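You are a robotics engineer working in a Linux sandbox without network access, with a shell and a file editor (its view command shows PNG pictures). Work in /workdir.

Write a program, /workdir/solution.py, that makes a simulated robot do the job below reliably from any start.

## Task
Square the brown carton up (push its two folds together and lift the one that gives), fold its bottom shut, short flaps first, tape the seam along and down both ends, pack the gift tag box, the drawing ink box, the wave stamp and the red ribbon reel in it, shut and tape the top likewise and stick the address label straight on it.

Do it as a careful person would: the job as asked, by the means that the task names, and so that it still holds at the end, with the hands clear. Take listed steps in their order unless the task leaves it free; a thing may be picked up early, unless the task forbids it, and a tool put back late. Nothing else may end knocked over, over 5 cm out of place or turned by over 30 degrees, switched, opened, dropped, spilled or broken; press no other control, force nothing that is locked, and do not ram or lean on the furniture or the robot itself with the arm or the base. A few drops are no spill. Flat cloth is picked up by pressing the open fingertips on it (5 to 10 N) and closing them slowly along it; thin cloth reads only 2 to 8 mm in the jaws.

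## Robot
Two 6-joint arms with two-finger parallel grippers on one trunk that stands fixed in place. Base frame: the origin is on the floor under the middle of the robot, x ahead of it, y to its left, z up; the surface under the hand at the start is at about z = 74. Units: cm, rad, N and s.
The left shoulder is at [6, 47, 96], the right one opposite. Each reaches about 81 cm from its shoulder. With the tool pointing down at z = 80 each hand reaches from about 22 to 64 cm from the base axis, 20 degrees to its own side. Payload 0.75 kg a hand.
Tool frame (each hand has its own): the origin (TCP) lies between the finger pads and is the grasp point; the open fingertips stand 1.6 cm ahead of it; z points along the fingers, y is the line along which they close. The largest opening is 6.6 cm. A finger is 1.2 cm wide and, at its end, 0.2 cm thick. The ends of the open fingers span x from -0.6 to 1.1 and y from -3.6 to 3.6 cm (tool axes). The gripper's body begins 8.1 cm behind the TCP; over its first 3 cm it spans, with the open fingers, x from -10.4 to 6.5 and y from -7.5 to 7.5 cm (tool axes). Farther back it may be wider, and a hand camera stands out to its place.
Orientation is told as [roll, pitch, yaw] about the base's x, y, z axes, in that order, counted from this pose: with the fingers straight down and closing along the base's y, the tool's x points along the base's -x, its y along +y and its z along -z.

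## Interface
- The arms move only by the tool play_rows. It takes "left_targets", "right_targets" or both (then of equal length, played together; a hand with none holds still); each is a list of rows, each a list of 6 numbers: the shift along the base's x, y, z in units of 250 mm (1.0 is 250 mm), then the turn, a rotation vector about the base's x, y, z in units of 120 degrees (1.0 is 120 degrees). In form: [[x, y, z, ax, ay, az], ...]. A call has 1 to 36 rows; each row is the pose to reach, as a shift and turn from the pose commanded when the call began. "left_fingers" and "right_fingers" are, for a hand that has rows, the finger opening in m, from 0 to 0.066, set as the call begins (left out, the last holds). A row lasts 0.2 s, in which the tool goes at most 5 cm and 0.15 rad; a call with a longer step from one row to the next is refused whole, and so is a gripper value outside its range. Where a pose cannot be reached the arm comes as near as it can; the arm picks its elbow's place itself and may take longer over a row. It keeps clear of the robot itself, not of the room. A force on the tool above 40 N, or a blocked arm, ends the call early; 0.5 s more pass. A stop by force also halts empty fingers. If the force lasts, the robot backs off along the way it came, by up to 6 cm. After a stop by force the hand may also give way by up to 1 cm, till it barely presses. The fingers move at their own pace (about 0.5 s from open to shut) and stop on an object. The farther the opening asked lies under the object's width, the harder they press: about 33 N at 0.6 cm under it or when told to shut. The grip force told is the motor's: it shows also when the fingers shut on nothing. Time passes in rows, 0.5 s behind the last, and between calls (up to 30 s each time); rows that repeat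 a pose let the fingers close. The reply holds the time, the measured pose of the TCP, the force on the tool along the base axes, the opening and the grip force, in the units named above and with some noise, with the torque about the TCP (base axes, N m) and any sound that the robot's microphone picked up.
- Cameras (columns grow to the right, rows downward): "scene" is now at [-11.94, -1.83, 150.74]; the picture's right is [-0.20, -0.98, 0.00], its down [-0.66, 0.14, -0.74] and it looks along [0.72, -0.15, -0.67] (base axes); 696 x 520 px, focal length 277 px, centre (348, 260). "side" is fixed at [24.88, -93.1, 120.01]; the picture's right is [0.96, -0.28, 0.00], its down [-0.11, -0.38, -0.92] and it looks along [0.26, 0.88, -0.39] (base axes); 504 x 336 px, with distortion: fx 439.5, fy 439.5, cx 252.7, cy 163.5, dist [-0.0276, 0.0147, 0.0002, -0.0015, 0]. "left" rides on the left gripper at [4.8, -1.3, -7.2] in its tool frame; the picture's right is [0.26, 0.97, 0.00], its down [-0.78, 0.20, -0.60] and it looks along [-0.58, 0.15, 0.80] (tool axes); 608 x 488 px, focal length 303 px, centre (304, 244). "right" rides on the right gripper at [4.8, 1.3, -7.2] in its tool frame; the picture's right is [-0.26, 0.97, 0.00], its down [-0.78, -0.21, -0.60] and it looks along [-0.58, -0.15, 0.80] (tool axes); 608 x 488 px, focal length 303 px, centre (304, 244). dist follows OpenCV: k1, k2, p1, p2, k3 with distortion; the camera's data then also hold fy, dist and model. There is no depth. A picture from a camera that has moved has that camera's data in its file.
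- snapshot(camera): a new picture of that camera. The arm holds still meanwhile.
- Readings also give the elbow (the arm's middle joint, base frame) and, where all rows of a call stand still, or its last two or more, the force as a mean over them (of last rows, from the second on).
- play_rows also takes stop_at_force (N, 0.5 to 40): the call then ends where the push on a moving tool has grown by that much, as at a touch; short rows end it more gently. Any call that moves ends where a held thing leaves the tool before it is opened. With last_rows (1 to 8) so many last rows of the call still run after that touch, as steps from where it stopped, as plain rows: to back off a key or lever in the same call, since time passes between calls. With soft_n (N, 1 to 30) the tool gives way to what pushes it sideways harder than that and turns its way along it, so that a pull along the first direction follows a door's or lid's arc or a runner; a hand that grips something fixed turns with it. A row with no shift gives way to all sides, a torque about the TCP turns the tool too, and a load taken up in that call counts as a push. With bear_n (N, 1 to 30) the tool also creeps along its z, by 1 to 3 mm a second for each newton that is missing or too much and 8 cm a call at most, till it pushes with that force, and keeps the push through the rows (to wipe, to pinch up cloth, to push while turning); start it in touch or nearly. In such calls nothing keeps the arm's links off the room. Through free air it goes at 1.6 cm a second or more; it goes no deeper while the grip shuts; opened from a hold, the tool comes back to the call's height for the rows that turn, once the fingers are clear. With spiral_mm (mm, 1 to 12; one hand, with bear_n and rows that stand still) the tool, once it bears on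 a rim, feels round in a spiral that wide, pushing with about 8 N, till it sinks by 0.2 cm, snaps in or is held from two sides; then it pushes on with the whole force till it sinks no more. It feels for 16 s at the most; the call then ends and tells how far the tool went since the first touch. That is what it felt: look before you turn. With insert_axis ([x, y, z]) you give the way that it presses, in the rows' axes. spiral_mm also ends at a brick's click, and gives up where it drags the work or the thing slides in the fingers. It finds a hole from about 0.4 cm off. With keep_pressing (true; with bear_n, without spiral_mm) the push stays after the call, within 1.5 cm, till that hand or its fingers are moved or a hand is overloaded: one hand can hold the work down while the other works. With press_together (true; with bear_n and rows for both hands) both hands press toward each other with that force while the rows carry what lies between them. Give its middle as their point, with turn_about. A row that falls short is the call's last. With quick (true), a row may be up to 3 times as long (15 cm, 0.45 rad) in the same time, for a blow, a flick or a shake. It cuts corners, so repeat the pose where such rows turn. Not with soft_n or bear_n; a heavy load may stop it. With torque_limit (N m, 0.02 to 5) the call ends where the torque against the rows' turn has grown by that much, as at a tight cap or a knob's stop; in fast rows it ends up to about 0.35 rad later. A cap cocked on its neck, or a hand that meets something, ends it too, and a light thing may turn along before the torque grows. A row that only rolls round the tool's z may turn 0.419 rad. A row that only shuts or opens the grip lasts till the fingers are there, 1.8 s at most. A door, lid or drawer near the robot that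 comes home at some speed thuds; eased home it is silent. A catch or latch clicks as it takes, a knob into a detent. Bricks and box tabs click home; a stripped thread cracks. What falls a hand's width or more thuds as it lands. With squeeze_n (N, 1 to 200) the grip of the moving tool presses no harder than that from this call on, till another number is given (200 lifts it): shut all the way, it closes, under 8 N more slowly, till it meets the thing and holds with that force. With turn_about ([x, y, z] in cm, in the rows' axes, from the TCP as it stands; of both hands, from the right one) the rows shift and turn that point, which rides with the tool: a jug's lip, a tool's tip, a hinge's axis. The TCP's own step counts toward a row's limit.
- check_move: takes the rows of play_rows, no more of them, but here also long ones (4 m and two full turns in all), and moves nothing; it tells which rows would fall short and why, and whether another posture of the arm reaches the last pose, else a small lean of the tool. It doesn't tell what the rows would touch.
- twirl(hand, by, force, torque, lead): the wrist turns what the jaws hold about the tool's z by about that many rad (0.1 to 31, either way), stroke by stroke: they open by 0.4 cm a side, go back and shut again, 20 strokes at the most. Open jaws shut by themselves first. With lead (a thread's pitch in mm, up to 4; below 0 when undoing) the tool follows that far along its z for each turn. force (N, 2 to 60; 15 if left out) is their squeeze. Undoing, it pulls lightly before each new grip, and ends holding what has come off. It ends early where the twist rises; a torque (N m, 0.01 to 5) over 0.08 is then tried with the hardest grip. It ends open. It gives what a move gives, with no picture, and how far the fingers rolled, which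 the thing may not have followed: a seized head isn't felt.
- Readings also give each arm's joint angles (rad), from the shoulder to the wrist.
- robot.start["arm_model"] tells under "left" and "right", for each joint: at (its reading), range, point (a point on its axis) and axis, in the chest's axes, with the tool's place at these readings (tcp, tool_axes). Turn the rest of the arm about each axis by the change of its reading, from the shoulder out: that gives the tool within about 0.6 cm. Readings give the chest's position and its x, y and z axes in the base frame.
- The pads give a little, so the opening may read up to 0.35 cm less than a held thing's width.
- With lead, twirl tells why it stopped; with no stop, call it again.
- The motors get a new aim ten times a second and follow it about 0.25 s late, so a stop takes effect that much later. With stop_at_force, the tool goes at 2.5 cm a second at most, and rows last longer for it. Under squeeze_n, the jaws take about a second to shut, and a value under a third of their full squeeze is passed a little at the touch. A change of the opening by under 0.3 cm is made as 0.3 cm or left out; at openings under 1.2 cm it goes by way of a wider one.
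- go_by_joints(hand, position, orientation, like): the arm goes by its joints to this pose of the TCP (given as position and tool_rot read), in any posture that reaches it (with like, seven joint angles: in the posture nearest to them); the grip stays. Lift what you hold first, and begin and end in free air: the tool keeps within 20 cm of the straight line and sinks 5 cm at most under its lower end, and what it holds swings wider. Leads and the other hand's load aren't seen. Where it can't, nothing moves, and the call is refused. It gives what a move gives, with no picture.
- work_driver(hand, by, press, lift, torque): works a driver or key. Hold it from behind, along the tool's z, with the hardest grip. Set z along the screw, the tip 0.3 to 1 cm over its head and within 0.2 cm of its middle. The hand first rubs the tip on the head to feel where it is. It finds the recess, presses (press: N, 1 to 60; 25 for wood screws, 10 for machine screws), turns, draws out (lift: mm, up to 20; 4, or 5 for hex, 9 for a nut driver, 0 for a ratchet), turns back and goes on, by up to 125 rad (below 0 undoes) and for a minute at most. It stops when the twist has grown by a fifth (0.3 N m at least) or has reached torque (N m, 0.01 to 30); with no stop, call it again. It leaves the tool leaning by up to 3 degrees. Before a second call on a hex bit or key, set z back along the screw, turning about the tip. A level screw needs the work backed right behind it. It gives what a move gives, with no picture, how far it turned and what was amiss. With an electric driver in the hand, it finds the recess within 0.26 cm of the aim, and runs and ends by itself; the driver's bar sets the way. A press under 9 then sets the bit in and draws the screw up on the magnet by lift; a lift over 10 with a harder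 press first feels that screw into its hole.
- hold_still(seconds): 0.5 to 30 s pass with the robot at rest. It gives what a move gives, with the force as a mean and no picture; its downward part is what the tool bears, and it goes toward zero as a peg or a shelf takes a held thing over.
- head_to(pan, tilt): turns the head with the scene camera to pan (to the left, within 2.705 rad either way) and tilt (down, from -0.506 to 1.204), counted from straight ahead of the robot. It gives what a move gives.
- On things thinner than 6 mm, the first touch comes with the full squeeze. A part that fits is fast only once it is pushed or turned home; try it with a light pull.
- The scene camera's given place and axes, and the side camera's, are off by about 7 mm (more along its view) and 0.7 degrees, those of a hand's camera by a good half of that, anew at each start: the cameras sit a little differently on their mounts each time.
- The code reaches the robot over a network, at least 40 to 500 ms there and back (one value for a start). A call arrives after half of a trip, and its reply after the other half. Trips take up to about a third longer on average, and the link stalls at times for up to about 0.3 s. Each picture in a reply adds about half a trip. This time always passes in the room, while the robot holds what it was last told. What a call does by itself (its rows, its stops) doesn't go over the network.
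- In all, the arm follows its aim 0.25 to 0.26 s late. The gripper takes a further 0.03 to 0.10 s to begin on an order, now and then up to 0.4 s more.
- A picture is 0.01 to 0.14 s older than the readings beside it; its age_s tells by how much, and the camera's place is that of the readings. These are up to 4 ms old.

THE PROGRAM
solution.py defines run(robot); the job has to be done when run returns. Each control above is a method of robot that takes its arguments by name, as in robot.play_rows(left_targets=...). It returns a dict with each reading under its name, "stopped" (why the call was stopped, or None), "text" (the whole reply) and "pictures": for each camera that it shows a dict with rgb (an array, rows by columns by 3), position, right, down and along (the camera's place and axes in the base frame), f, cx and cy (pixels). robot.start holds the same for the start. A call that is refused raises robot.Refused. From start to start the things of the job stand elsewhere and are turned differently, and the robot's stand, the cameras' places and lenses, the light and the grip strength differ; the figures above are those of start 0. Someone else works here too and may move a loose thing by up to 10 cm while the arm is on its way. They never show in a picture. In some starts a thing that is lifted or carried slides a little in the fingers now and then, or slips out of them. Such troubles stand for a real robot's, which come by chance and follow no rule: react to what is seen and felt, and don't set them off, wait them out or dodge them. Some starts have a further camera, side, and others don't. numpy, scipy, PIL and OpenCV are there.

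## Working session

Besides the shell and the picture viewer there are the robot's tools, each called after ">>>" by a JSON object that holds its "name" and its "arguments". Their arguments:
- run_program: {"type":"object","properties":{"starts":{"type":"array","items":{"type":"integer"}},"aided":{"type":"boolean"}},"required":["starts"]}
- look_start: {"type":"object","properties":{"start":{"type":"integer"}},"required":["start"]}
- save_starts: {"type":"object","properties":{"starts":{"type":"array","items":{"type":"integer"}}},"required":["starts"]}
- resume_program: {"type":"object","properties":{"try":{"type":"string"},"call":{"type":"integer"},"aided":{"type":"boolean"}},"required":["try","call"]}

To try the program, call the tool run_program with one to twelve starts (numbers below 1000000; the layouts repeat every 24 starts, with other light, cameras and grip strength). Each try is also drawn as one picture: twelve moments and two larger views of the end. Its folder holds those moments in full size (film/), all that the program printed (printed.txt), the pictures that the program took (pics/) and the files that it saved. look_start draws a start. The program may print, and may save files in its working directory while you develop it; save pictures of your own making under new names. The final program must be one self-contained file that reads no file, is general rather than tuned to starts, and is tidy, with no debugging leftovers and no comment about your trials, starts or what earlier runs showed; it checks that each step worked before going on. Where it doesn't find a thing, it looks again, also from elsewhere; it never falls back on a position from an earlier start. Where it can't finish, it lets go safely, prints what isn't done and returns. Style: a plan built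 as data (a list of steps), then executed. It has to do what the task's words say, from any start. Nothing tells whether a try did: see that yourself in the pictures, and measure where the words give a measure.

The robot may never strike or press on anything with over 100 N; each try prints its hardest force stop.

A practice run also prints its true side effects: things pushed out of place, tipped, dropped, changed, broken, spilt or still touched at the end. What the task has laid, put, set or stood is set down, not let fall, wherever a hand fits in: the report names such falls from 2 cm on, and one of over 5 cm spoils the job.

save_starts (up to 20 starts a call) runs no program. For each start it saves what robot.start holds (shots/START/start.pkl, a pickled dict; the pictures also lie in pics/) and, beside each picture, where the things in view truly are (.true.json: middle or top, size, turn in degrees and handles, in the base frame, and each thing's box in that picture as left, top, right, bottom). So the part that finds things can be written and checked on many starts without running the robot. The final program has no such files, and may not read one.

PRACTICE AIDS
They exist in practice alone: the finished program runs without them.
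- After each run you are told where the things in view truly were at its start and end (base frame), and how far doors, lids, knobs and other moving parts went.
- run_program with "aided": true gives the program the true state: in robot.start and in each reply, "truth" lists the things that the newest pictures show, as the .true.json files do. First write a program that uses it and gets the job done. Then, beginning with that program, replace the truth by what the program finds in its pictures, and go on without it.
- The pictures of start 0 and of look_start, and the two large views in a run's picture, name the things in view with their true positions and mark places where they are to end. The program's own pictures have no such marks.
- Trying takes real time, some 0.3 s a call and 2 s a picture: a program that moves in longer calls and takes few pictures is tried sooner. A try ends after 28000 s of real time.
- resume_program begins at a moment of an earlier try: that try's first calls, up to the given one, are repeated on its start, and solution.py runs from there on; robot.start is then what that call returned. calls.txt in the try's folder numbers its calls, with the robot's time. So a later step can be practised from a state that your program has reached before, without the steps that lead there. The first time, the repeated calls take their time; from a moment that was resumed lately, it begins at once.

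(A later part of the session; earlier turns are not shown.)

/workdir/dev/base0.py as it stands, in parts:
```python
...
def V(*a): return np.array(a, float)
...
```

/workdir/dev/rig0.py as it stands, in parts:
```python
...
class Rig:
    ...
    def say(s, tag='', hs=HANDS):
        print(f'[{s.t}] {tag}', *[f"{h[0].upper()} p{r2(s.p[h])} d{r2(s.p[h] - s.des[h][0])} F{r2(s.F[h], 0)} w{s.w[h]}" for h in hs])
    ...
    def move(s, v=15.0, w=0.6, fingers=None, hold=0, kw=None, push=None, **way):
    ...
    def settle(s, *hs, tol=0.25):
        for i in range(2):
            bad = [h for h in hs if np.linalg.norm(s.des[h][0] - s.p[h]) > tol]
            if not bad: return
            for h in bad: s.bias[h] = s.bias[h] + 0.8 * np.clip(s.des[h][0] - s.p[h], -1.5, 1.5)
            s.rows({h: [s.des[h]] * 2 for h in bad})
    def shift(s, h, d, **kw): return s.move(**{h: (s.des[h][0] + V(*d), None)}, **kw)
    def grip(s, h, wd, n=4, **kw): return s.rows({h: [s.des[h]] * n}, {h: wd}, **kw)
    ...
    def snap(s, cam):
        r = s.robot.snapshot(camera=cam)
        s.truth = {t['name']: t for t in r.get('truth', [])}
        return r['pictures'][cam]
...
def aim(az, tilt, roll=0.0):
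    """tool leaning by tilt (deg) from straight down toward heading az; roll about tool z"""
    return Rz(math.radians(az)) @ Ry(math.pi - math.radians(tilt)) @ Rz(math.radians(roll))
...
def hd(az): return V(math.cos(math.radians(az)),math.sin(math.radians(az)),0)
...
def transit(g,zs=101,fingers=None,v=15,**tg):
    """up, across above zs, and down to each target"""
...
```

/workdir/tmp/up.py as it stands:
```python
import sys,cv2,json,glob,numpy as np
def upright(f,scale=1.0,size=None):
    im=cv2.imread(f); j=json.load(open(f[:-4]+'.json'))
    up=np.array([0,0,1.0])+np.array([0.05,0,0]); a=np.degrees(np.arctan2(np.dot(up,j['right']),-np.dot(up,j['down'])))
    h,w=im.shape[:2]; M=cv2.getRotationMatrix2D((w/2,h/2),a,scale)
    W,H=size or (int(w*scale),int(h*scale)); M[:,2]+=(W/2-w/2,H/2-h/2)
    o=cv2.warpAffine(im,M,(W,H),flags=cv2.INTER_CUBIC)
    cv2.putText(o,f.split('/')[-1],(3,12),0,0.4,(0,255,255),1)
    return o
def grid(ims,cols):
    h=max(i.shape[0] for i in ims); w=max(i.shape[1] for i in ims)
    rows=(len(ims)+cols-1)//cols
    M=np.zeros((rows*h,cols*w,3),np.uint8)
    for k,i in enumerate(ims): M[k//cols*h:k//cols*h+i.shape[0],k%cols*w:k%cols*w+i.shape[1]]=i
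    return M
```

```bash
cd /workdir; cat dev/rig0.py; echo ------; cat dev/e1.py
```

```text
import glob, json
HANDS = ('left', 'right')
np.set_printoptions(precision=2, suppress=True, linewidth=170)
def r2(v, n=1): return [round(float(x), n) for x in v]
FRIC = V(1.5, 10, 7, 3, 3, 4) / 1000
KQ = V(86, 270, 225, 35, 75, 20)
def sag(h, q, J):
    p, R, e, w = fk(h, q, True); d = Rz(SG[h] * q[0])[:, 0]
    a, b, c = np.dot(e - SH[h], d) / 30, np.dot(w - e, d) / 30, np.dot(p - w, d) / 20
    return V(0, 12 * a + 11 * b + 3 * c, 6 * b + 3 * c, -J[2, 3] * 0.55, -J[2, 4] * 0.25, 0) / 1000
class Rig:
    def __init__(s, robot):
        s.robot = robot; s.log = []; s.mem = {}; s.bias={h:np.zeros(3) for h in HANDS}; s.used={h:np.zeros(3) for h in HANDS}
        s.r = robot.start
        s.read(robot.start)
        s.cmd = {h: (s.p[h].copy(), s.R[h].copy()) for h in HANDS}
        s.des = dict(s.cmd); s.lag = {h: np.zeros(6) for h in HANDS}; s.push = {h: np.zeros(3) for h in HANDS}
        if robot.start['t'] > 0:
            for f in sorted(glob.glob('/workdir/runs/*/states.pkl'), reverse=True):
                try: L = pickle.load(open(f, 'rb'))
                except Exception: continue
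                hit = [e for e in L if -2.5 < e['t'] - s.t < 0.06 and all(np.linalg.norm(e['p'][h] - s.p[h]) < 0.15 for h in HANDS)]
                if hit:
                    s.cmd = hit[-1]['cmd']; s.des = hit[-1]['des']; s.lag = hit[-1]['lag']; s.push = hit[-1]['push']; s.mem = hit[-1]['mem']; s.bias=hit[-1].get('bias',s.bias); s.used={h:b.copy() for h,b in s.bias.items()}; print('resumed from', f, s.t); break
            else: print('NO STATE')
    def read(s, r):
        s.t = r['t']; s.r = r
        s.p = {h: V(*r[h + '_position']) for h in HANDS}
        s.R = {h: rpy2R(r[h + '_tool_rot']) for h in HANDS}
        s.q = {h: q6of(r[h + '_joint angles']) for h in HANDS}
        s.F = {h: V(*r[h + '_contact_force']) for h in HANDS}
        s.T = {h: V(*r[h + '_torque']) for h in HANDS}
        s.w = {h: r[h + '_gripper_width'] for h in HANDS}
    def note(s, tag=''):
        s.log.append(pickle.loads(pickle.dumps(dict(t=s.t, tag=tag, p=s.p, R=s.R, q=s.q, F=s.F, T=s.T, w=s.w, cmd=s.cmd, des=s.des, lag=s.lag, push=s.push, mem=s.mem, bias=s.bias, stopped=s.r['stopped']))))
        pickle.dump(s.log, open('states.pkl', 'wb'))
    def say(s, tag='', hs=HANDS):
        print(f'[{s.t}] {tag}', *[f"{h[0].upper()} p{r2(s.p[h])} d{r2(s.p[h] - s.des[h][0])} F{r2(s.F[h], 0)} w{s.w[h]}" for h in hs])
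    def aim_for(s, h, L, f0, f1):
        out = []; q0 = ik(h, s.des[h][0] + s.used[h], s.des[h][1], near=s.q[h], m=-0.2)
        if q0 is None: q0 = s.q[h]
        s.used[h] = s.bias[h].copy()
        lag = s.lag[h]
        for i, (p, R) in enumerate(L):
            q = ik(h, p + s.bias[h], R, near=q0, m=-0.2)
            if q is None or margin(q) < 0 and margin(q) < margin(q0) - 1e-6: raise RuntimeError(f'unreachable {h} {r2(p)} {q}')
            if np.abs(q - q0).max() > 0.6: raise RuntimeError(f'jump {h} {q0} {q}')
            lag = np.clip(lag + (q - q0) / 0.012, -1, 1); q0 = q
            f = f0 + (f1 - f0) * min(1, (i + 1) / min(len(L), 4))
            J = jac(h, q)
            out.append((fk(h, q + FRIC * lag - sag(h, q, J) + J[:3].T @ f / 100 / KQ), lag))
        return out
    def rows(s, P, fingers=None, push=None, **kw):
        n = max(len(v) for v in P.values())
        C = {h: s.aim_for(h, L + [L[-1]] * (n - len(L)), s.push[h], V(*(push or {}).get(h, s.push[h]))) for h, L in P.items()}
        for h in P:
            s.push[h] = V(*(push or {}).get(h, s.push[h]))
            P[h] = P[h] + [P[h][-1]] * (n - len(P[h]))
        i = 0
        while i < n:
            prev = {h: C[h][i - 1][0] if i else s.cmd[h] for h in P}
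            if any(np.linalg.norm(C[h][i][0][0] - prev[h][0]) > 4.95 or np.linalg.norm(logR(C[h][i][0][1] @ prev[h][1].T)) > 0.148 for h in P):
                for h in P:
                    (p, R), lag = C[h][i]
                    C[h].insert(i, (((p + prev[h][0]) / 2, rv(logR(R @ prev[h][1].T) / 2) @ prev[h][1]), lag)); P[h].insert(i, P[h][i])
                n += 1
            else: i += 1
        for i in range(0, n, 36):
            a = dict(kw)
            for h in P:
                p0, Q0 = s.cmd[h]
                a[h + '_targets'] = [[float(x) for x in (*((p - p0) / 25), *(logR(R @ Q0.T) / (2 * math.pi / 3)))] for (p, R), _ in C[h][i:i + 36]]
                if fingers and h in fingers: a[h + '_fingers'] = fingers[h] / 100
            r = s.robot.play_rows(**a)
            s.read(r)
            odd = {k: v for k, v in r.items() if k not in s.robot.start and k not in ('truth', 'pictures') and 'allow a turn' not in k and 'stop' not in k and 'mean force' not in k}
            if odd: print('  !', str(odd)[:400])
            if any('out of reach' in k for k in odd): raise RuntimeError('fell short')
            k = min(n, i + 36) - 1
            for h in P:
                s.cmd[h], s.lag[h] = C[h][k]; s.des[h] = P[h][k]
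                if r['stopped'] or any(k in kw for k in ('bear_n', 'soft_n')) or any(h + ' hand out of reach' in k for k in r):
                    s.cmd[h] = s.des[h] = (s.p[h].copy(), s.R[h].copy()); s.push[h] = np.zeros(3); s.bias[h] = np.zeros(3); s.used[h] = np.zeros(3)
            s.note('rows')
            if r['stopped']:
                print('  stopped:', r['stopped'][:90]); return False
        return True
    def move(s, v=15.0, w=0.6, fingers=None, hold=0, kw=None, push=None, **way):
        way = {h: ([x] if isinstance(x, tuple) else x) for h, x in way.items()}
        P = {h: [] for h in way}; cur = {h: s.des[h] for h in way}
        for k in range(max(len(x) for x in way.values())):
            tg = {}
            for h, x in way.items():
                p, R = x[min(k, len(x) - 1)]
                tg[h] = (cur[h][0] if p is None else np.asarray(p, float), cur[h][1] if R is None else R)
            n = max(1, *[math.ceil(max(np.linalg.norm(tg[h][0] - cur[h][0]) / (v * .2), np.linalg.norm(logR(tg[h][1] @ cur[h][1].T)) / (w * .2)) - 1e-6) for h in way])
            for h in way:
                d = logR(tg[h][1] @ cur[h][1].T)
                P[h] += [(cur[h][0] + (tg[h][0] - cur[h][0]) * i / n, rv(d * i / n) @ cur[h][1]) for i in range(1, n + 1)]
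            cur = tg
        for h in way: P[h] += [P[h][-1]] * hold
        return s.rows(P, fingers, push, **(kw or {}))
    def settle(s, *hs, tol=0.25):
        for i in range(2):
            bad = [h for h in hs if np.linalg.norm(s.des[h][0] - s.p[h]) > tol]
            if not bad: return
            for h in bad: s.bias[h] = s.bias[h] + 0.8 * np.clip(s.des[h][0] - s.p[h], -1.5, 1.5)
            s.rows({h: [s.des[h]] * 2 for h in bad})
    def shift(s, h, d, **kw): return s.move(**{h: (s.des[h][0] + V(*d), None)}, **kw)
    def grip(s, h, wd, n=4, **kw): return s.rows({h: [s.des[h]] * n}, {h: wd}, **kw)
    def jmove(s, fingers=None, **tg):
        P = {}
        for h, (p, R, *near) in tg.items():
            p = np.asarray(p, float)
            q0 = ik(h, *s.des[h], near=s.q[h], m=-0.1)
            if q0 is None: q0 = s.q[h]
            S = [q for q in ik_all(h, p, R) if margin(q) > 0.02]
            if not S: raise RuntimeError(f'no ik {h} {p}')
            q1 = min(S, key=lambda q: np.abs(q - near[0])[3:].sum()) if near else min(S, key=lambda q: abs(q[3]) + (q[4] < 0) * 1.2)
            if q0[4] * q1[4] < 0 or min(abs(q0[4]), abs(q1[4])) < 0.12:
                gbj(s, h, p, R, q1); P[h] = [(p, R)]; continue
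            n = 2
            while True:
                L = [fk(h, q0 + (q1 - q0) * i / n) for i in range(n + 1)]
                L[0] = s.des[h]
                if all(np.linalg.norm(a[0] - b[0]) < 4.5 and np.linalg.norm(logR(a[1] @ b[1].T)) < 0.14 for a, b in zip(L, L[1:])) and np.abs(q1 - q0).max() / n < 0.2 or n > 100: break
                n += 1
            P[h] = L[1:]
        return s.rows(P, fingers)
    def snap(s, cam):
        r = s.robot.snapshot(camera=cam)
        s.truth = {t['name']: t for t in r.get('truth', [])}
        return r['pictures'][cam]
    def tell(s, tag='', cams=('side',), names=()):
        th = {}
        for c in cams:
            s.snap(c); th.update(s.truth)
        s.truth = th
        s.say(tag)
        o = []
        for n, t in sorted(th.items()):
            if 'now' in t: o.append(''.join(x[0] for x in n.split()[2:]) + f"={t['now']:.0f}")
            elif n == 'brown carton' or any(k in n for k in names): o.append(f"{n} {t.get('centre')} y{t['yaw']} t{t.get('tilt')}")
        print('     ', ' '.join(o))
def aim(az, tilt, roll=0.0):
    """tool leaning by tilt (deg) from straight down toward heading az; roll about tool z"""
    return Rz(math.radians(az)) @ Ry(math.pi - math.radians(tilt)) @ Rz(math.radians(roll))
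def tip(p, R): return (np.asarray(p, float) - R[:, 2] * 1.6, R)
def gbj(g, h, p, R, near=None):
    q = ik(h, np.asarray(p, float), R, near=near)
    r = g.robot.go_by_joints(hand=h, position=list(map(float, p)), orientation=list(map(float, R2rpy(R))), like=q7of(q))
    g.read(r); g.cmd[h] = (np.asarray(p, float), R); g.des[h] = (g.p[h].copy(), g.R[h].copy()); g.push[h] = np.zeros(3); g.note('gbj')
def home(g):
    for h in HANDS: gbj(g, h, g.p[h] + V(0, 0, 1), g.R[h], near=g.q[h])
def creep(g, h, z):
    """come down from above until the read height is z"""
    for i in range(8):
        e = g.p[h][2] - z
        if e < 0.04: return
        g.shift(h, (0, 0, -max(0.06, e * 0.8)), v=2)
def best(h, p, Rs):
    sc = [(margin(q) if (q := ik(h, np.asarray(p, float), R)) is not None else -9) for R in Rs]
    return Rs[int(np.argmax(sc))]
Z=V(0,0,1)
def gunpose(g, cams=('scene',)):
    for c in cams:
        g.snap(c)
        if 'blue tape gun' in g.truth: break
    else: return None
    t=g.truth['blue tape gun']; H=V(*t['handles'][0]); d=V(*t['centre'])-H
    from scipy.optimize import least_squares
    def res(x):
        G=rv(x); yaw=math.degrees(math.atan2(G[1,0],G[0,0]))
        return [*(G@V(9.37,1.8,0)-d)*5, math.degrees(math.acos(np.clip(G[2,2],-1,1)))-t['tilt'], ((yaw-t['yaw']+180)%360-180)*math.hypot(G[0,0],G[1,0])*.5]
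    S=min((least_squares(res,Rot.random(random_state=i).as_rotvec()) for i in range(12)),key=lambda r:r.cost)
    if 'M' in g.mem and t['tilt']>3: S=least_squares(res,logR(g.R['right']@g.mem['M'].T))
    return H,rv(S.x)
def inhand(g,tag='',cams=('scene','side','right')):
    r=gunpose(g,cams)
    if r is None: print(tag,'gun unseen'); return
    H,G=r; M=g.R['right'].T@G
    print(tag,'tcp in gun',r2(G.T@(g.p['right']-H)),'beta',round(math.degrees(math.atan2(-M[2,2],M[2,0]))),'skew',r2(np.degrees([M[1,0],M[1,2]]),0),'X',r2(G[:,0],2),'F',r2(g.F['right']),'T',r2(g.T['right'],2),'w',g.w['right'])
    return H,G
def wall(g):
    g.snap('scene'); t=g.truth
    a=[t[k]['now'] for k in ('brown carton left wall','brown carton right wall') if k in t]+[180-t[k]['now'] for k in ('brown carton back wall',) if k in t]
    return a[0], [(t[k]['centre'],t[k]['yaw'],t[k].get('tilt')) for k in ('brown carton',) if k in t]
ROLLER=V(23.5,-3.2,0)
def gunframe(az,lean):
    """roller axis level, travel toward heading az, handle leading by lean (deg) from upright"""
    s=V(math.cos(math.radians(az)),math.sin(math.radians(az)),0); l=math.radians(lean)
    X=-Z*math.cos(l)-s*math.sin(l); Y=-s*math.cos(l)+Z*math.sin(l)
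    return np.column_stack([X,Y,np.cross(X,Y)])
def hold_gun(g,H,G):
    g.mem['M']=G.T@g.R['right']; g.mem['tcp']=G.T@(g.p['right']-H)
def gunat(g,r,G):
    return (r+G@(g.mem['tcp']-ROLLER), G@g.mem['M'])
def take_gun(g):
    H,G=gunpose(g,('right','scene','side')) or (V(51.3,-63.5,76.9)-Rz(rd(22.5))@V(9.37,1.8,0),Rz(rd(22.5))); az=math.degrees(math.atan2(G[1,0],G[0,0]))
    R=aim(az,42,180); p=H+G[:,0]*4.5-Z*.5
    g.jmove(right=(p-R[:,2]*7+Z*3,R),fingers={'right':5}); g.move(right=[(p-R[:,2]*4,R),(p,R)],v=6,hold=1)
    g.mem['gunhome']=(p,R)
    g.grip('right',0); g.shift('right',(0,0,22),v=8,push={'right':Z*5}); hold_gun(g,*inhand(g,'lifted'))
def hd(az): return V(math.cos(math.radians(az)),math.sin(math.radians(az)),0)
def carton(g,cams=('scene',),say=None):
    """true frame: x along the length (left wall to right wall), z bottom to top, y toward the front wall"""
    from scipy.optimize import least_squares
    T={}
    for c in cams: g.snap(c); T.update(g.truth)
    T={k[13:]:v for k,v in T.items() if k.startswith('brown carton')}
    a=[T[k]['now'] for k in ('left wall','right wall') if k in T]+[180-T[k]['now'] for k in ('back wall',) if k in T]
    th=math.radians(a[0]) if a else math.pi/2
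    e=V(math.cos(th),-math.sin(th),0); n=V(math.sin(th),math.cos(th),0)
    mid={'front':-7*e+V(0,.175,0),'back':7*e-V(0,.175,0),'left':V(-10,0,0)-.175*n,'right':V(10,0,0)+.175*n}
    P=[]
    for k,t in T.items():
        w=k.split()
        if k=='': P.append((mid['front'],t['centre']))
        elif k.endswith('wall'): P.append((mid[w[0]],t['centre']))
        elif k.endswith('flap'): P.append((mid[w[0]]+Z*(5.07 if w[0] in('front','back') else 4.68)*(1 if w[1]=='top' else -1),t['pivot']))
    A=np.array([p[0] for p in P]); B=np.array([p[1] for p in P],float)
    K=Rot.align_vectors(B-B.mean(0),A-A.mean(0))[0].as_matrix(); c=B.mean(0)-K@A.mean(0)
    fl={''.join(x[0] for x in k.split()[:2]):round(t['now']) for k,t in sorted(T.items()) if k.endswith('flap')}
    if say is not None: print(f'[{g.t}]',say,'c',r2(c),'ex',r2(K[:,0],2),'ez',r2(K[:,2],2),'th',round(math.degrees(th)),str(fl).replace("'",""),'res',round(float(np.abs(A@K.T+c-B).max()),2))
    return c,K,math.degrees(th)
def rd(a): return math.radians(a)
def azof(v): return math.degrees(math.atan2(v[1],v[0]))
def turn(g,c,u,half,ang,z1,up=1.8,zt=90.5,f=5,lh=0,roll=90,to=None,lt=58):
    """u: level unit vector from right hand to left hand; turn by ang about u"""
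    az=azof(u); RL=aim(az+180+lh,lt,0)
    def RH(x,a,o=0): return tip(x+rv(u*rd(a))@(Z*up)-u*(half+o),aim(az,90,roll+a))
    def LH(x,a,o=0): return tip(x+rv(u*rd(a))@(Z*up)+u*(half+o),RL)
    transit(g,right=RH(c+Z*4,0,5),left=LH(c+Z*4,0,5),fingers={'left':0,'right':6.5})
    g.move(right=[RH(c,0,3),RH(c,0,.0)],left=[LH(c,0,3),LH(c,0,.6)],v=5); carton(g,say='touch')
    g.move(right=RH(c,0),left=LH(c,0),push={'right':u*f,'left':-u*f},hold=5); carton(g,say='squeezed'); g.say(); g.snap('side')
    def both(cs,As,**kw): g.move(right=[RH(x,a) for x,a in zip(cs,As)],left=[LH(x,a) for x,a in zip(cs,As)],**kw)
    top=V(c[0],c[1],zt); both([top],[0],v=6); carton(g,say='lifted')
    n=int(abs(ang)//15); As=[ang*(i+1)/n for i in range(n)]
    both([top]*(n//2),As[:n//2]); carton(g,say='half'); g.snap('side')
    both([top]*(n-n//2),As[n//2:]); carton(g,say='turned'); g.snap('side')
    e=V(c[0],c[1],z1-.2) if to is None else V(*to,z1-.2)
    both([V(e[0],e[1],z1+2.5),e],[ang,ang],v=5); carton(g,say='down'); g.say()
    g.move(right=RH(e,ang,1),left=LH(e,ang,1),push={'right':0*Z,'left':0*Z},hold=2)
    g.move(right=RH(e,ang,5),left=LH(e,ang,5),v=6)
BODY=np.array([[0,3.6,1.6],[0,-3.6,1.6]]+[[x,y,z] for x in (-2.2,2.2) for y in (-8,8) for z in (-6.3,-9.5)]+[[6.5,y,-7] for y in (-3,3)]+[[-10.4,y,z] for y in (-2.5,2.5) for z in (-10,-13.5)]+[[x,y,-20] for x in (-3,3) for y in (-3,3)],float)
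GUNPTS=np.array([[x,y,z] for x,y in ((-6,0),(12.6,7.8),(17.9,2.5),(24.7,-3.2),(23.5,-4.4),(23,1)) for z in (-2.8,2.8)],float)
def lowest(g,h,p,R):
    P=BODY
    if h=='right' and g.mem.get('gun'): P=np.vstack([P,(GUNPTS-g.mem['tcp'])@g.mem['M']])
    return p[2]+(P@R[2]).min()
def raised(g,h,p,R,zs): return (V(p[0],p[1],p[2]+max(0,zs-lowest(g,h,p,R))),R)
def pick_q(h,p,R,q0):
    S=[q for q in ik_all(h,p,R) if margin(q)>0.02]
    if not S: raise RuntimeError(f'no ik {h} {r2(p)}')
    return min(S,key=lambda q: abs(q[3])+(q[4]<0)*1.2)
def jline(h,q0,q1):
    n=2
    while True:
        L=[fk(h,q0+(q1-q0)*i/n) for i in range(n+1)]
        if all(np.linalg.norm(a[0]-b[0])<4.2 and np.linalg.norm(logR(a[1]@b[1].T))<0.135 for a,b in zip(L,L[1:])) and np.abs(q1-q0).max()/n<0.2 or n>100: return L[1:]
        n+=1
def transit(g,zs=101,fingers=None,v=15,**tg):
    """up, across above zs, and down to each target"""
    up={h:raised(g,h,*g.des[h],zs) for h in tg}
    for h in tg: g.bias[h]=np.zeros(3)
    if any(up[h][0][2]>g.des[h][0][2]+.1 for h in tg): g.move(**up,v=20)
    P={}
    for h,(p,R,*near) in tg.items():
        p=np.asarray(p,float); q0=ik(h,*g.des[h],near=g.q[h],m=-.1)
        hp=raised(g,h,p,R,zs)[0]
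        qe=ik(h,p,R,near=near[0]) if near else pick_q(h,p,R,q0)
        q1=qe
        for i in range(1,9): q1=ik(h,p+(hp-p)*i/8,R,near=q1,m=-.1)
        if q0[4]*q1[4]<0 or min(abs(q0[4]),abs(q1[4]))<.12:
            g.move(**{h:raised(g,h,*g.des[h],zs+10)},v=20)
            hp2=raised(g,h,p,R,zs+8)[0]
            gbj(g,h,hp2,R,ik(h,hp2,R,near=q1)); P[h]=[(hp2,R)]; continue
        L=jline(h,q0,q1)
        P[h]=[raised(g,h,a,b,zs) for a,b in L]
    g.rows(P,fingers)
    return g.move(**{h:(np.asarray(t[0],float),t[1]) for h,t in tg.items()},v=v)
def flaps(g,tag,end='bottom'):
    g.snap('scene'); T=g.truth
    print(f'[{g.t}]',tag,' '.join(k.split()[2][0]+str(round(t['now'])) for k,t in sorted(T.items()) if k.endswith(end+' flap')),'L',r2(g.F['left'],0),'R',r2(g.F['right'],0))
def arc(H,n,R,a,r=4.5,o=.4):
    a=rd(a); return tip(H+r*(math.sin(a)*n+math.cos(a)*Z)+o*(-math.cos(a)*n+math.sin(a)*Z),R)
def swing(g,c,K,side,to,daz,top=12.07,h='right',tilt=0):
    """pinch the upright long flap on side (+1 front, -1 back), carry the carton to 'to', turned by daz"""
    off=K[:,1]*7.175*side+Z*(top-1.6)
    cands=[aim(azof(K[:,0])+k,tilt) for k in (0,180)]
    def sc(R0):
        q=None;m=9
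        for s in np.linspace(0,1,6):
            q=ik(h,c+(V(*to,c[2])-c)*s+Rz(rd(daz*s))@off,Rz(rd(daz*s))@R0,near=q)
            if q is None: return -9
            m=min(m,margin(q),3.0-abs(q[5]))
        return m
    R0=max(cands,key=sc)
    transit(g,**{h:(c+off+Z*4,R0)},fingers={h:4}); g.move(**{h:(c+off,R0)},v=8); g.grip(h,0,n=3)
    g.move(**{h:[(c+(V(*to,c[2])-c)*s+Rz(rd(daz*s))@off,Rz(rd(daz*s))@R0) for s in np.linspace(0,1,7)[1:]]},v=8,w=.5,hold=1)
    g.grip(h,3,n=2); g.shift(h,(0,0,5))
def peg(g,c,K,sg,hz=4.68):
    n=-K[:,0]*sg; H=c-n*10.17+Z*hz
    R=aim(azof(K[:,0])+90,8)
    at=lambda w,z: tip(H+n*(w/2-.2-max(0,w-4.5))+Z*z+hd(azof(K[:,0])+90)*1.2,R)
    transit(g,zs=H[2]+9,right=at(5.5,6),fingers={'right':5.5})
    g.move(right=at(5.5,-3.5),v=6)
    for w in (3.5,1.8): g.move(right=at(w,-3.5),fingers={'right':w},hold=2)
    g.move(right=at(w,-3.5),hold=10)
    g.move(right=at(5.5,-3.5),fingers={'right':5.5},hold=1)
    g.move(right=at(5.5,6),v=10)
def pairfold(g,c,d,half,hz,r=5.3,dw=15,F=5,lh=0):
    """d: level unit vector from the right hand to the left"""
    n={'right':d,'left':-d}; H={h:c-n[h]*half+Z*hz for h in n}
    R={h:aim(azof(n[h])+lh*(h=='left'),52) for h in n}
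    def at(As,**k): return {h:[arc(H[h],n[h],R[h],a,**k) for a in As] for h in n}
    transit(g,zs=c[2]+hz+9,**{h:arc(H[h],n[h],R[h],0,5,3) for h in n},fingers={'right':6.6,'left':0 if lh else 6.6})
    g.settle(*n); g.say('ready')
    def f(a): return {h:F*(n[h]*math.cos(rd(a))-Z*math.sin(rd(a))) for h in n}
    g.move(**at([0],r=r),v=6)
    for a in (15,30,45,60,75,92):
        g.move(**at([a],r=r),v=4,push=f(a),hold=1)
        if a<90:
            for i in range(3):
                e={h:g.des[h][0]-g.p[h] for h in n}
                if max(e[h]@n[h] for h in n)<.5: break
                for h in n: g.bias[h]=g.bias[h]+e[h]*.9
                g.rows({h:[g.des[h]]*2 for h in n})
        pass
        for h in n: g.bias[h]=g.bias[h]*(1 if a<45 else .75 if a<60 else .5 if a<75 else 0)
    g.move(**at([92],r=r),hold=dw); flaps(g,'folded'); g.say()
    g.move(**at([70,45],r=r,o=1.5),v=8,push={h:0*Z for h in n}); flaps(g,'let go')
def roller(g,cams=('scene','side')):
    r=gunpose(g,cams)
    if r is None: return None
    H,G=r; return H+G@ROLLER
def flip(g,c,K,to,az1,sgn=-1,up=2.0,f=4,zt=91):
    az0=azof(-K[:,1]); half=7.35
    def poses(x,az,a,o=0,lh=0):
        u=hd(az); P=x+rv(u*rd(sgn*a))@(-Z*up); roll=180+sgn*a
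        R=aim(az,90,roll)@Ry(rd(12*math.cos(rd(a))*-1))
        return dict(right=tip(P-u*(half+o),R),left=tip(P+u*(half+o),aim(az+180+lh,78,0)))
    def go(L,**k): g.move(**{h:[p[h] for p in L] for h in HANDS},**k)
    def sq(az,k=1): return {'right':hd(az)*f*k,'left':-hd(az)*f*k}
    p=poses(c+Z*5,az0,0,5,25); p['right']=(*p['right'],V(0,0,0,2.3,1.1,.3))
    transit(g,zs=93,**p,fingers={'left':0,'right':6.5})
    go([poses(c,az0,0,3,25)],v=8); g.settle(*HANDS); go([poses(c,az0,0,0,25)],v=4); carton(g,say='touch')
    go([poses(c,az0,0,0,25)],push=sq(az0),hold=3); carton(g,say='squeezed')
    e=V(*to,c[2])
    for i in (1,2,3):
        az=az0+(az1-az0)*i/3; go([poses(c+(e-c)*i/3,az,0,0,25-25*i/3)],push=sq(az),v=6)
    carton(g,say='yawed'); g.say()
    top=V(*to,zt); go([poses(top,az1,0)],v=6); carton(g,say='lifted')
    for k in range(3):
        go([poses(top,az1,a+60*k) for a in (15,30,45,60)]); carton(g,say='turn'); g.snap('side')
    go([poses(V(*to,82),az1,180)],v=8); carton(g,say='over'); go([poses(V(*to,79.1),az1,180)],v=4); carton(g,say='down'); g.say(); g.snap('side')
    go([poses(V(*to,79.3),az1,180,1)],push=sq(az1,0),hold=2); go([poses(V(*to,82),az1,180,4),poses(V(*to,92),az1,180,5)],v=8)
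ITEM={'gift tag box':(9,5.2,3),'drawing ink box':(4.2,4.2,5.5),'wave stamp':(6.4,4,2.7),'red ribbon reel':(5.2,5.2,2.4)}
def item(g,n,cams=('scene','side','right','left')):
    for c in cams:
        g.snap(c)
        if n in g.truth: t=g.truth[n]; return V(*t['centre']),t['yaw'],t.get('tilt')
def grasp_at(n,c,az,tilt,depth):
    return tip(c+Z*(ITEM[n][2]/2-depth),aim(az,tilt))
def heads(n,yaw): return [yaw+k for k in range(0,360,{'red ribbon reel':15,'drawing ink box':90}.get(n,180))]
def pick(g,h,n,tilt=22,depth=1.3,want=None):
    c,yaw,_=item(g,n); rad=azof(c-SH[h]) if want is None else want
    az=min(heads(n,yaw),key=lambda a:abs(wrap(rd(a-rad))))
    p,R=grasp_at(n,c,az,tilt,depth)
    transit(g,zs=93,**{h:(p+Z*5,R)},fingers={h:6.6}); g.settle(h); g.move(**{h:(p,R)},v=6); g.settle(h); g.grip(h,0,kw=None) if 0 else g.rows({h:[g.des[h]]*6},{h:0},squeeze_n=15)
    g.shift(h,(0,0,3),v=6); c2,y2,t2=item(g,n,(h,'scene')); print(n,h,'held',r2(c2-c),round(y2-yaw),t2,'w',g.w[h])
    return az
def place(g,h,n,xy,az,tilt=22,depth=1.3,zs=84):
    p,R=grasp_at(n,V(*xy,74+ITEM[n][2]/2),az,tilt,depth)
    transit(g,zs=zs,**{h:(p+Z*3,R)}); g.settle(h); g.move(**{h:(p,R)},v=5,hold=1); g.grip(h,6.6,n=3); g.shift(h,(0,0,5)); print('  put',item(g,n,(h,'scene')))
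def pack(g,n,a,b,rho,dz=0,tilt=22,depth=1.3):
    c,K,th=carton(g); e=K[:,0]*np.sign(K[0,0]); d=np.cross(Z,e)*np.sign(b)
    R=rv(np.cross(-Z,e)*rd(rho))@aim(azof(d),tilt)
    z=91.8-(12.4*math.cos(rd(rho))-2.1*abs(math.sin(rd(rho))))+dz
    p=V(c[0],c[1],z)+e*a+d*abs(b)
    transit(g,zs=97,right=(V(p[0],p[1],98),R)); g.settle('right'); g.move(right=(p,R),v=8,hold=2); g.say('in',('right',)); print('   before',item(g,n,('right','scene')))
    g.grip('right',min(6.6,g.w['right']+1.2),n=3); print('   after',item(g,n,('right','scene'))); g.move(right=(V(p[0],p[1],98),R)); carton(g,say='')
def spread(g,c,d,F=3):
    n={'right':-d,'left':d}; R={h:aim(azof(-n[h])+(8 if h=='left' else 0),40) for h in n}
    at=lambda b,z: {h:tip(c+n[h]*b+Z*z,R[h]) for h in n}
    transit(g,zs=c[2]+14,**at(4.5,16),fingers={'left':5,'right':5}); g.settle(*n)
    for b,z in ((4.5,11),(5,9.5),(6.5,8.3),(8,7.6),(9,7.0)):
        g.move(**at(b,z),v=5,push={h:n[h]*F-Z*2 for h in n},hold=1); carton(g,say=f'{b} {z}')
    g.say(); g.snap('side')
    g.move(**at(8,16),push={h:0*Z for h in n}); carton(g,say='spread')
------
def run(robot):
    g=Rig(robot)
    c,K,th=carton(g,say='start')
    spread(g,c,-K[:,1])
    transit(g,zs=95,left=(V(35,22,104),aim(0,10)))
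    for tilt,rho,a,b in ((22,0,0,2.8),(22,25,4.5,2.8),(22,-25,-4.5,2.8),(22,0,0,-2.8)):
        c,K,th=carton(g); e=K[:,0]*np.sign(K[0,0]); d=np.cross(Z,e)*np.sign(b)
        R=rv(np.cross(-Z,e)*rd(rho))@aim(azof(d),tilt)
        p=V(c[0],c[1],0)+e*a+d*abs(b)
        transit(g,zs=94,right=(p+Z*92,R),fingers={'right':5}); g.settle('right'); g.move(right=(p+Z*82,R),v=8); g.settle('right')
        g.move(right=(p+Z*77.2,R),v=4,hold=1); g.say(f'{tilt} {rho}',('right',)); carton(g,say=''); g.snap('side')
        g.move(right=(p+Z*95,R))
```

View /workdir/start0/pics/000_scene.png

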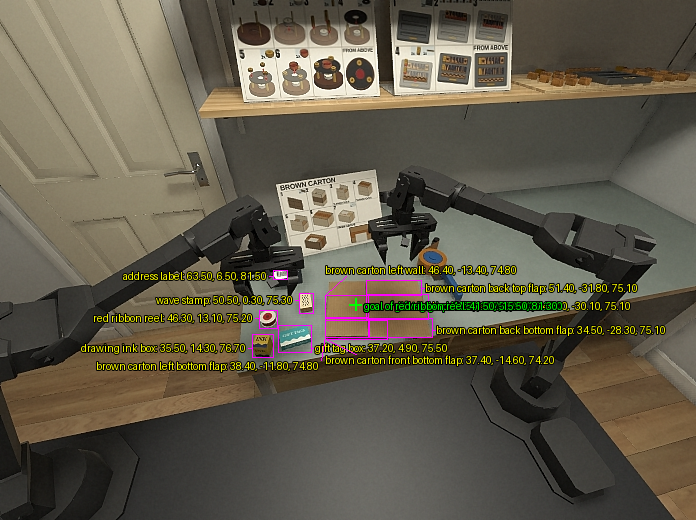

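```bash
cd /workdir; cat tmp/v.py; cat b.sh; ls tmp; python3 -c "
import json
t=json.load(open('shots/3/pics/000_scene.true.json'))
for e in (t if isinstance(t,list) else t.get('things',t)): print(e)
"; cat runs/051_start3/printed.txt | tail -30; ls runs/051_start3
```

```text
import sys,glob
exec(open('/workdir/tmp/up.py').read())
# usage: v.py run cam cols scale [crop x0,y0,x1,y1|-] [first] [last] [step]
run=sorted(glob.glob('/workdir/runs/*'))[-1] if sys.argv[1]=='l' else glob.glob('/workdir/runs/%03d_*'%int(sys.argv[1]))[0]
fs=sorted(f for c in sys.argv[2].split(',') for f in glob.glob(f'{run}/pics/*_{c}.png'))
fs=[f for f in fs if not f.split('/')[-1].startswith('000')]
if len(sys.argv)>6: fs=eval('fs['+sys.argv[6]+']') if ':' in sys.argv[6] else [fs[int(i)] for i in sys.argv[6].split(',')]
sc=float(sys.argv[4]); ims=[]
for f in fs:
    im=cv2.imread(f)
    if 'left' in f.split('/')[-1] or 'right' in f.split('/')[-1]: im=cv2.rotate(im,cv2.ROTATE_180)
    if len(sys.argv)>5 and sys.argv[5]!='-':
        c=list(map(int,sys.argv[5].split(','))); im=im[c[1]:c[3],c[0]:c[2]]
    im=cv2.resize(im,None,fx=sc,fy=sc,interpolation=cv2.INTER_CUBIC if sc>1 else cv2.INTER_AREA)
    im=(255*(im/255.)**0.75).astype(np.uint8)
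    cv2.putText(im,f.split('/')[-1][:-4],(3,12),0,0.4,(0,255,255),1); ims.append(im)
M=grid(ims,int(sys.argv[3])); cv2.imwrite('/workdir/tmp/m.png',M); print(run,len(ims),M.shape)
#!/bin/bash
cat dev/base0.py dev/rig0.py dev/$1.py > solution.py
camfit.py
lay.py
m.png
m2.png
mont.py
ortho.py
summ.py
t.py
t1.py
t2.py
t3.py
up.py
v.py
{'name': 'brown carton', 'centre': [44.0, -13.2, 74.2], 'size': [20.0, 10.1, 0.4], 'yaw': -66.0, 'tilt': 0, 'foot_top_z': [74.0, 74.3]}
{'name': 'gift tag box', 'centre': [34.9, 10.6, 75.5], 'size': [9.0, 5.2, 3.0], 'yaw': -77.0, 'tilt': 0, 'foot_top_z': [74.0, 77.0], 'box': [245, 274, 286, 307]}
{'name': 'brown carton inside', 'top': [39.9, -15.0, 81.3], 'size': [18.8, 12.8], 'yaw': -66.0}
{'name': 'drawing ink box', 'centre': [36.0, 21.9, 76.7], 'size': [4.2, 4.2, 5.5], 'yaw': 27.0, 'tilt': 0, 'foot_top_z': [74.0, 79.5], 'box': [205, 276, 234, 306]}
{'name': 'wave stamp', 'centre': [53.1, 9.3, 75.3], 'size': [6.4, 4.0, 2.7], 'yaw': -143.0, 'tilt': 0, 'foot_top_z': [74.0, 76.7], 'box': [254, 225, 280, 249]}
{'name': 'red ribbon reel', 'centre': [55.3, 19.8, 75.2], 'size': [5.2, 5.2, 2.4], 'yaw': -104.0, 'tilt': 0, 'foot_top_z': [74.0, 76.4], 'box': [220, 228, 241, 247]}
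{'name': 'address label', 'centre': [64.1, 14.3, 81.5], 'size': [7.6, 11.4, 0.0], 'yaw': -85.0, 'tilt': 0, 'foot_top_z': [81.4, 81.6], 'box': [232, 185, 254, 214]}
{'name': 'brown carton left bottom flap', 'centre': [35.2, -13.8, 74.8], 'handles': [[33.6, -16.9, 74.9]], 'moves': 'turns', 'axis': [0.4, -0.91, 0.03], 'pivot': [38.5, -12.4, 74.8], 'now': 0.0, 'shut_open': [90.0, 0.0], 'box': [330, 256, 386, 298]}
{'name': 'brown carton left wall', 'centre': [42.8, -10.5, 74.8], 'moves': 'turns', 'axis': [-0.92, -0.4, 0.0], 'pivot': [45.6, -16.9, 74.9], 'now': 2.0, 'shut_open': [90.0, 0.0], 'box': [311, 234, 371, 280]}
{'name': 'brown carton front bottom flap', 'centre': [36.1, -16.7, 74.2], 'handles': [[32.3, -14.8, 74.2]], 'moves': 'turns', 'axis': [-0.4, 0.92, 0.0], 'pivot': [39.3, -15.3, 74.2], 'now': 0.0, 'shut_open': [90.0, 0.0], 'box': [331, 257, 404, 300]}
{'name': 'brown carton left top flap', 'centre': [50.3, -7.1, 74.8], 'handles': [[52.8, -6.0, 74.8]], 'moves': 'turns', 'axis': [-0.4, 0.91, -0.03], 'pivot': [47.0, -8.6, 74.8], 'now': 0.0, 'shut_open': [90.0, 0.0], 'box': [299, 220, 351, 256]}
{'name': 'brown carton front top flap', 'centre': [51.9, -9.7, 74.2], 'handles': [[54.4, -8.6, 74.2]], 'moves': 'turns', 'axis': [0.4, -0.92, 0.0], 'pivot': [48.6, -11.2, 74.2], 'now': 0.0, 'shut_open': [90.0, 0.0], 'box': [299, 220, 351, 256]}
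{'name': 'brown carton back bottom flap', 'centre': [41.7, -29.5, 75.1], 'handles': [[40.5, -33.6, 75.1]], 'moves': 'turns', 'axis': [0.4, -0.92, 0.0], 'pivot': [45.0, -28.1, 75.1], 'now': 0.0, 'shut_open': [90.0, 0.0], 'box': [373, 226, 441, 273]}
{'name': 'brown carton back wall', 'centre': [49.6, -26.0, 75.1], 'moves': 'turns', 'axis': [-0.92, -0.4, 0.0], 'pivot': [53.6, -35.2, 74.9], 'now': 178.0, 'shut_open': [90.0, 0.0], 'box': [351, 206, 425, 256]}
{'name': 'brown carton back top flap', 'centre': [57.5, -22.6, 75.1], 'handles': [[60.0, -21.5, 75.1]], 'moves': 'turns', 'axis': [-0.4, 0.92, 0.0], 'pivot': [54.3, -24.0, 75.1], 'now': 0.0, 'shut_open': [90.0, 0.0], 'box': [338, 194, 402, 233]}
{'name': 'blue tape gun', 'centre': [54.5, -46.7, 76.9], 'size': [30.7, 12.5, 5.8], 'yaw': 22.0, 'tilt': 0, 'foot_top_z': [74.0, 79.8], 'handles': [[46.5, -51.9, 76.9]], 'box': [421, 165, 495, 238]}
308.6 touch rol [-1.3, 0.2, -6.0] lean 4 F [-10.0, 6.0, -3.0]
  ! {'heard': 'rip'}
310.5 up1 rol [-1.2, 0.5, -3.7] lean 9 F [-9.0, 6.0, -5.0]
  ! {'heard': 'rip'}
312.3 up2 rol [-1.1, 0.2, -0.3] lean 13 F [-8.0, 6.0, -3.0]
313.8 corner rol [-0.2, 0.4, 1.0] lean 17 F [-5.0, 6.0, -1.0]
315.5 corner2 rol [-1.3, -1.3, -0.2] lean 24 F [-6.0, 6.0, -2.0]
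  ! {'heard': 'rip'}
318.5 top rol [3.6, -0.7, 1.2] lean 31 F [-2.0, 5.0, 1.0]
[318.5]  c [43.8, -8.8, 86.1] ex [0.87, -0.49, -0.0] ez [-0.0, 0.0, -1.0] th 87 {bb: 90, fb: 90, lb: 90, lt: 0, rb: 90} res 0.05
[319.9] left up b90 f90 l90 r90 L [2.0, -3.0, -2.0] R [4.0, 2.0, 1.0]
  ! {'heard': 'rip, rip'}
327.6 mid rol [-8.3, -0.0, 1.1] lean 37 F [1.0, 1.0, -1.0]
  ! {'heard': 'rip, rip'}
330.5 mid2 rol [-2.7, 0.1, 1.2] lean 48 F [-2.0, -4.0, -1.0]
332.1 edge rol [1.4, 0.1, 0.1] lean 48 F [-3.0, -5.0, -5.0]
333.6 c1 rol [2.1, 0.0, 0.4] lean 50 F [-2.0, -4.0, -3.0]
334.9 c2 rol [1.9, 0.5, 0.2] lean 53 F [0.0, 0.0, -2.0]
  ! {'heard': 'rip'}
335.9 c3 rol [1.2, 0.3, 0.1] lean 54 F [6.0, 2.0, 1.0]
  ! {'heard': 'rip'}
337.6 down1 rol [1.2, -0.2, -3.0] lean 54 F [4.0, 1.0, -2.0]
  ! {'heard': 'rip'}
339.6 down2 rol [1.2, -0.3, -6.5] lean 54 F [5.0, -0.0, -1.0]
[339.6]  c [43.9, -8.6, 86.1] ex [0.87, -0.49, -0.0] ez [0.0, 0.0, -1.0] th 87 {bb: 90, bt: 1, fb: 90, lb: 90, rb: 90} res 0.04
341.6 lean 48 rol [1.3, -0.1, -7.1] lean 44 F [7.0, 5.0, -6.0]
343.0 lean 42 rol [1.3, -0.1, -6.4] lean 39 F [7.0, 6.0, -5.0]
344.5 lean 36 rol [1.8, -0.1, -6.0] lean 33 F [7.0, 5.0, -3.0]
345.9 lean 30 rol [2.4, 0.1, -5.8] lean 27 F [9.0, 4.0, -1.0]
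  ! {'heard': 'snap'}
calls.txt
film
film.png
pics
printed.txt
solution.py
states.pkl
```

```bash
cd /workdir; cat > dev/e1.py <<'E'
def lab(g,tag,cams=('left',)):
    for c in cams:
        g.snap(c)
        t=[v for k,v in g.truth.items() if 'label' in k]
        for v in t: print(tag,c,{k:v[k] for k in v if k not in('box','size')})
    g.say(tag,('left',))
def run(robot):
    g=Rig(robot)
    L=V(64.1,14.3,81.5); az=5; e=hd(az)
    R=aim(az,70,-90); p=L-e*4.6
    transit(g,zs=80,right=(V(38,-35,104),aim(20,10)))
    transit(g,zs=80,left=(p-e*6+Z*1,R),fingers={'left':3}); g.settle('left')
    lab(g,'before',('left','scene','side'))
    g.move(left=(p,R),v=5); g.settle('left'); lab(g,'at')
    g.grip('left',0); lab(g,'shut')
    g.shift('left',-e*3,v=4); lab(g,'pull')
    g.shift('left',-e*4+Z*1,v=4); lab(g,'pull',('left','side'))
    g.shift('left',-e*4+Z*5,v=4); lab(g,'pull',('left','side'))
    g.shift('left',Z*10,v=8); lab(g,'up',('left','side','scene'))
E
./b.sh e1
```

```text
(no output)
```

>>> {"name": "resume_program", "arguments": {"try": "053_start3", "call": 336, "aided": true}}

```text
start 3: the program ran to its end; ended at 428 s after 26 calls; force stops 1, the hardest at 40 N; side effects: order label feed is still touched; order label is still touched; picture: runs/060_start3/film.png
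truly, at the start (base frame, cm): brown carton middle [44.0, -13.2, 74.2], turned -66.0 degrees; gift tag box middle [34.9, 10.6, 75.5], turned -77.0 degrees; brown carton inside top [39.9, -15.0, 81.3], turned -66.0 degrees; drawing ink box middle [36.0, 21.9, 76.7], turned 27.0 degrees; wave stamp middle [53.1, 9.3, 75.3], turned -143.0 degrees; red ribbon reel middle [55.3, 19.8, 75.2], turned -104.0 degrees; address label middle [64.1, 14.3, 81.5], turned -85.0 degrees; brown carton left bottom flap middle [35.2, -13.8, 74.8], turned to 0.0 degrees (shut 90.0, open 0.0); brown carton left wall middle [42.8, -10.5, 74.8], turned to 2.0 degrees (shut 90.0, open 0.0); brown carton front bottom flap middle [36.1, -16.7, 74.2], turned to 0.0 degrees (shut 90.0, open 0.0); brown carton left top flap middle [50.3, -7.1, 74.8], turned to 0.0 degrees (shut 90.0, open 0.0); brown carton front top flap middle [51.9, -9.7, 74.2], turned to 0.0 degrees (shut 90.0, open 0.0); brown carton back bottom flap middle [41.7, -29.5, 75.1], turned to 0.0 degrees (shut 90.0, open 0.0); brown carton back wall middle [49.6, -26.0, 75.1], turned to 178.0 degrees (shut 90.0, open 0.0); brown carton back top flap middle [57.5, -22.6, 75.1], turned to 0.0 degrees (shut 90.0, open 0.0); blue tape gun middle [54.5, -46.7, 76.9], turned 22.0 degrees
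truly, at the end (base frame, cm): brown carton middle [42.8, -22.1, 79.2], turned 177.0 degrees; gift tag box middle [34.9, 10.6, 75.5], turned -77.0 degrees; drawing ink box middle [36.0, 21.9, 76.7], turned 27.0 degrees; wave stamp middle [48.7, 9.3, 75.3], turned -125.0 degrees; red ribbon reel middle [50.8, 20.3, 75.2], turned -105.0 degrees; address label middle [55.4, 16.2, 81.8], turned -97.0 degrees; label feeder middle [58.0, 15.8, 77.7], turned -97.0 degrees; brown carton front top flap middle [42.8, -22.1, 87.9], turned to -0.1 degrees (shut 90.0, open 0.0); brown carton back wall middle [42.9, -7.7, 79.2], turned to 92.7 degrees (shut 90.0, open 0.0); brown carton back top flap middle [42.9, -7.8, 87.9], turned to 0.8 degrees (shut 90.0, open 0.0); brown carton right top flap middle [32.7, -14.4, 87.5], turned to -0.0 degrees (shut 90.0, open 0.0); brown carton back bottom flap middle [42.7, -11.3, 74.2], turned to 90.2 degrees (shut 90.0, open 0.0); brown carton left top flap middle [53.0, -15.4, 87.5], turned to 0.0 degrees (shut 90.0, open 0.0); brown carton left wall middle [53.0, -15.4, 79.2], turned to 87.2 degrees (shut 90.0, open 0.0); brown carton left bottom flap middle [49.5, -15.4, 74.6], turned to 89.9 degrees (shut 90.0, open 0.0); brown carton right wall middle [32.7, -14.4, 79.2], turned to 87.3 degrees (shut 90.0, open 0.0)
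truly, parts that move: brown carton left bottom flap turns from 90 (shut) to 0 (open) degrees: 0 at the start, 0 to 89.9 on the way, 89.9 at the end; brown carton left wall turns from 90 (shut) to 0 (open) degrees: 2 at the start, 2 to 87.2 on the way, 87.2 at the end; brown carton front bottom flap turns from 90 (shut) to 0 (open) degrees: 0 at the start, 0 to 0 on the way, 0 at the end; brown carton left top flap turns from 90 (shut) to 0 (open) degrees: 0 at the start, 0 to 0 on the way, 0 at the end; brown carton front top flap turns from 90 (shut) to 0 (open) degrees: 0 at the start, -0.1 to 0 on the way, -0.1 at the end; brown carton back bottom flap turns from 90 (shut) to 0 (open) degrees: 0 at the start, 0 to 90.2 on the way, 90.2 at the end; brown carton back wall turns from 90 (shut) to 0 (open) degrees: 178 at the start, 92.7 to 178 on the way, 92.7 at the end; brown carton back top flap turns from 90 (shut) to 0 (open) degrees: 0 at the start, 0 to 0.8 on the way, 0.8 at the end
t_top_z': [74.0, 81.5]}
[420.5] shut L p[59.6, 13.8, 81.2] d[0.1, -0.1, -0.3] F[-5.0, 4.0, 2.0] w0.55
pull left {'name': 'address label', 'centre': [62.5, 15.0, 81.6], 'yaw': -90.0, 'tilt': 0, 'foot_top_z': [81.5, 81.8]}
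pull left {'name': 'label feeder', 'centre': [65.1, 15.0, 77.7], 'yaw': -90.0, 'tilt': 0, 'foot_top_z': [74.0, 81.5]}
[422.1] pull L p[57.7, 14.9, 81.3] d[1.1, 1.3, -0.2] F[15.0, -6.0, -6.0] w0.48
pull left {'name': 'address label', 'centre': [58.8, 15.5, 81.7], 'yaw': -93.0, 'tilt': 0, 'foot_top_z': [81.5, 81.8]}
pull left {'name': 'label feeder', 'centre': [61.4, 15.3, 77.7], 'yaw': -93.0, 'tilt': 0, 'foot_top_z': [74.0, 81.5]}
pull side {'name': 'address label', 'centre': [58.8, 15.5, 81.7], 'yaw': -93.0, 'tilt': 0, 'foot_top_z': [81.5, 81.8]}
pull side {'name': 'label feeder', 'centre': [61.4, 15.3, 77.7], 'yaw': -93.0, 'tilt': 0, 'foot_top_z': [74.0, 81.5]}
[423.9] pull L p[53.8, 15.6, 81.3] d[1.3, 2.3, -1.2] F[15.0, -5.0, -11.0] w0.5
  stopped: stopped in row 9 (left hand): the force on the tool passed its limit at 40 N (the readings
pull left {'name': 'address label', 'centre': [55.6, 16.0, 81.7], 'yaw': -96.0, 'tilt': 0, 'foot_top_z': [81.5, 81.9]}
pull left {'name': 'label feeder', 'centre': [58.1, 15.7, 77.7], 'yaw': -96.0, 'tilt': 0, 'foot_top_z': [74.0, 81.5]}
pull side {'name': 'address label', 'centre': [55.6, 16.0, 81.7], 'yaw': -96.0, 'tilt': 0, 'foot_top_z': [81.5, 81.9]}
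pull side {'name': 'label feeder', 'centre': [58.1, 15.7, 77.7], 'yaw': -96.0, 'tilt': 0, 'foot_top_z': [74.0, 81.5]}
[426.5] pull L p[50.5, 16.2, 81.4] d[0.0, 0.0, 0.0] F[-5.0, 3.0, 0.0] w0.5
  stopped: stopped in row 6 (left hand): the arm was blocked (hand on something outside); the command
up left {'name': 'address label', 'centre': [55.4, 16.2, 81.8], 'yaw': -97.0, 'tilt': 0, 'foot_top_z': [81.5, 82.0]}
up left {'name': 'label feeder', 'centre': [58.0, 15.8, 77.7], 'yaw': -97.0, 'tilt': 0, 'foot_top_z': [74.0, 81.5]}
up side {'name': 'address label', 'centre': [55.4, 16.2, 81.8], 'yaw': -97.0, 'tilt': 0, 'foot_top_z': [81.5, 82.0]}
up side {'name': 'label feeder', 'centre': [58.0, 15.8, 77.7], 'yaw': -97.0, 'tilt': 0, 'foot_top_z': [74.0, 81.5]}
up scene {'name': 'address label', 'centre': [55.4, 16.2, 81.8], 'yaw': -97.0, 'tilt': 0, 'foot_top_z': [81.5, 82.0]}
up scene {'name': 'label feeder', 'centre': [58.0, 15.8, 77.7], 'yaw': -97.0, 'tilt': 0, 'foot_top_z': [74.0, 81.5]}
[428.2] up L p[50.3, 16.4, 81.5] d[0.0, 0.0, 0.0] F[1.0, -0.0, -3.0] w0.55
```

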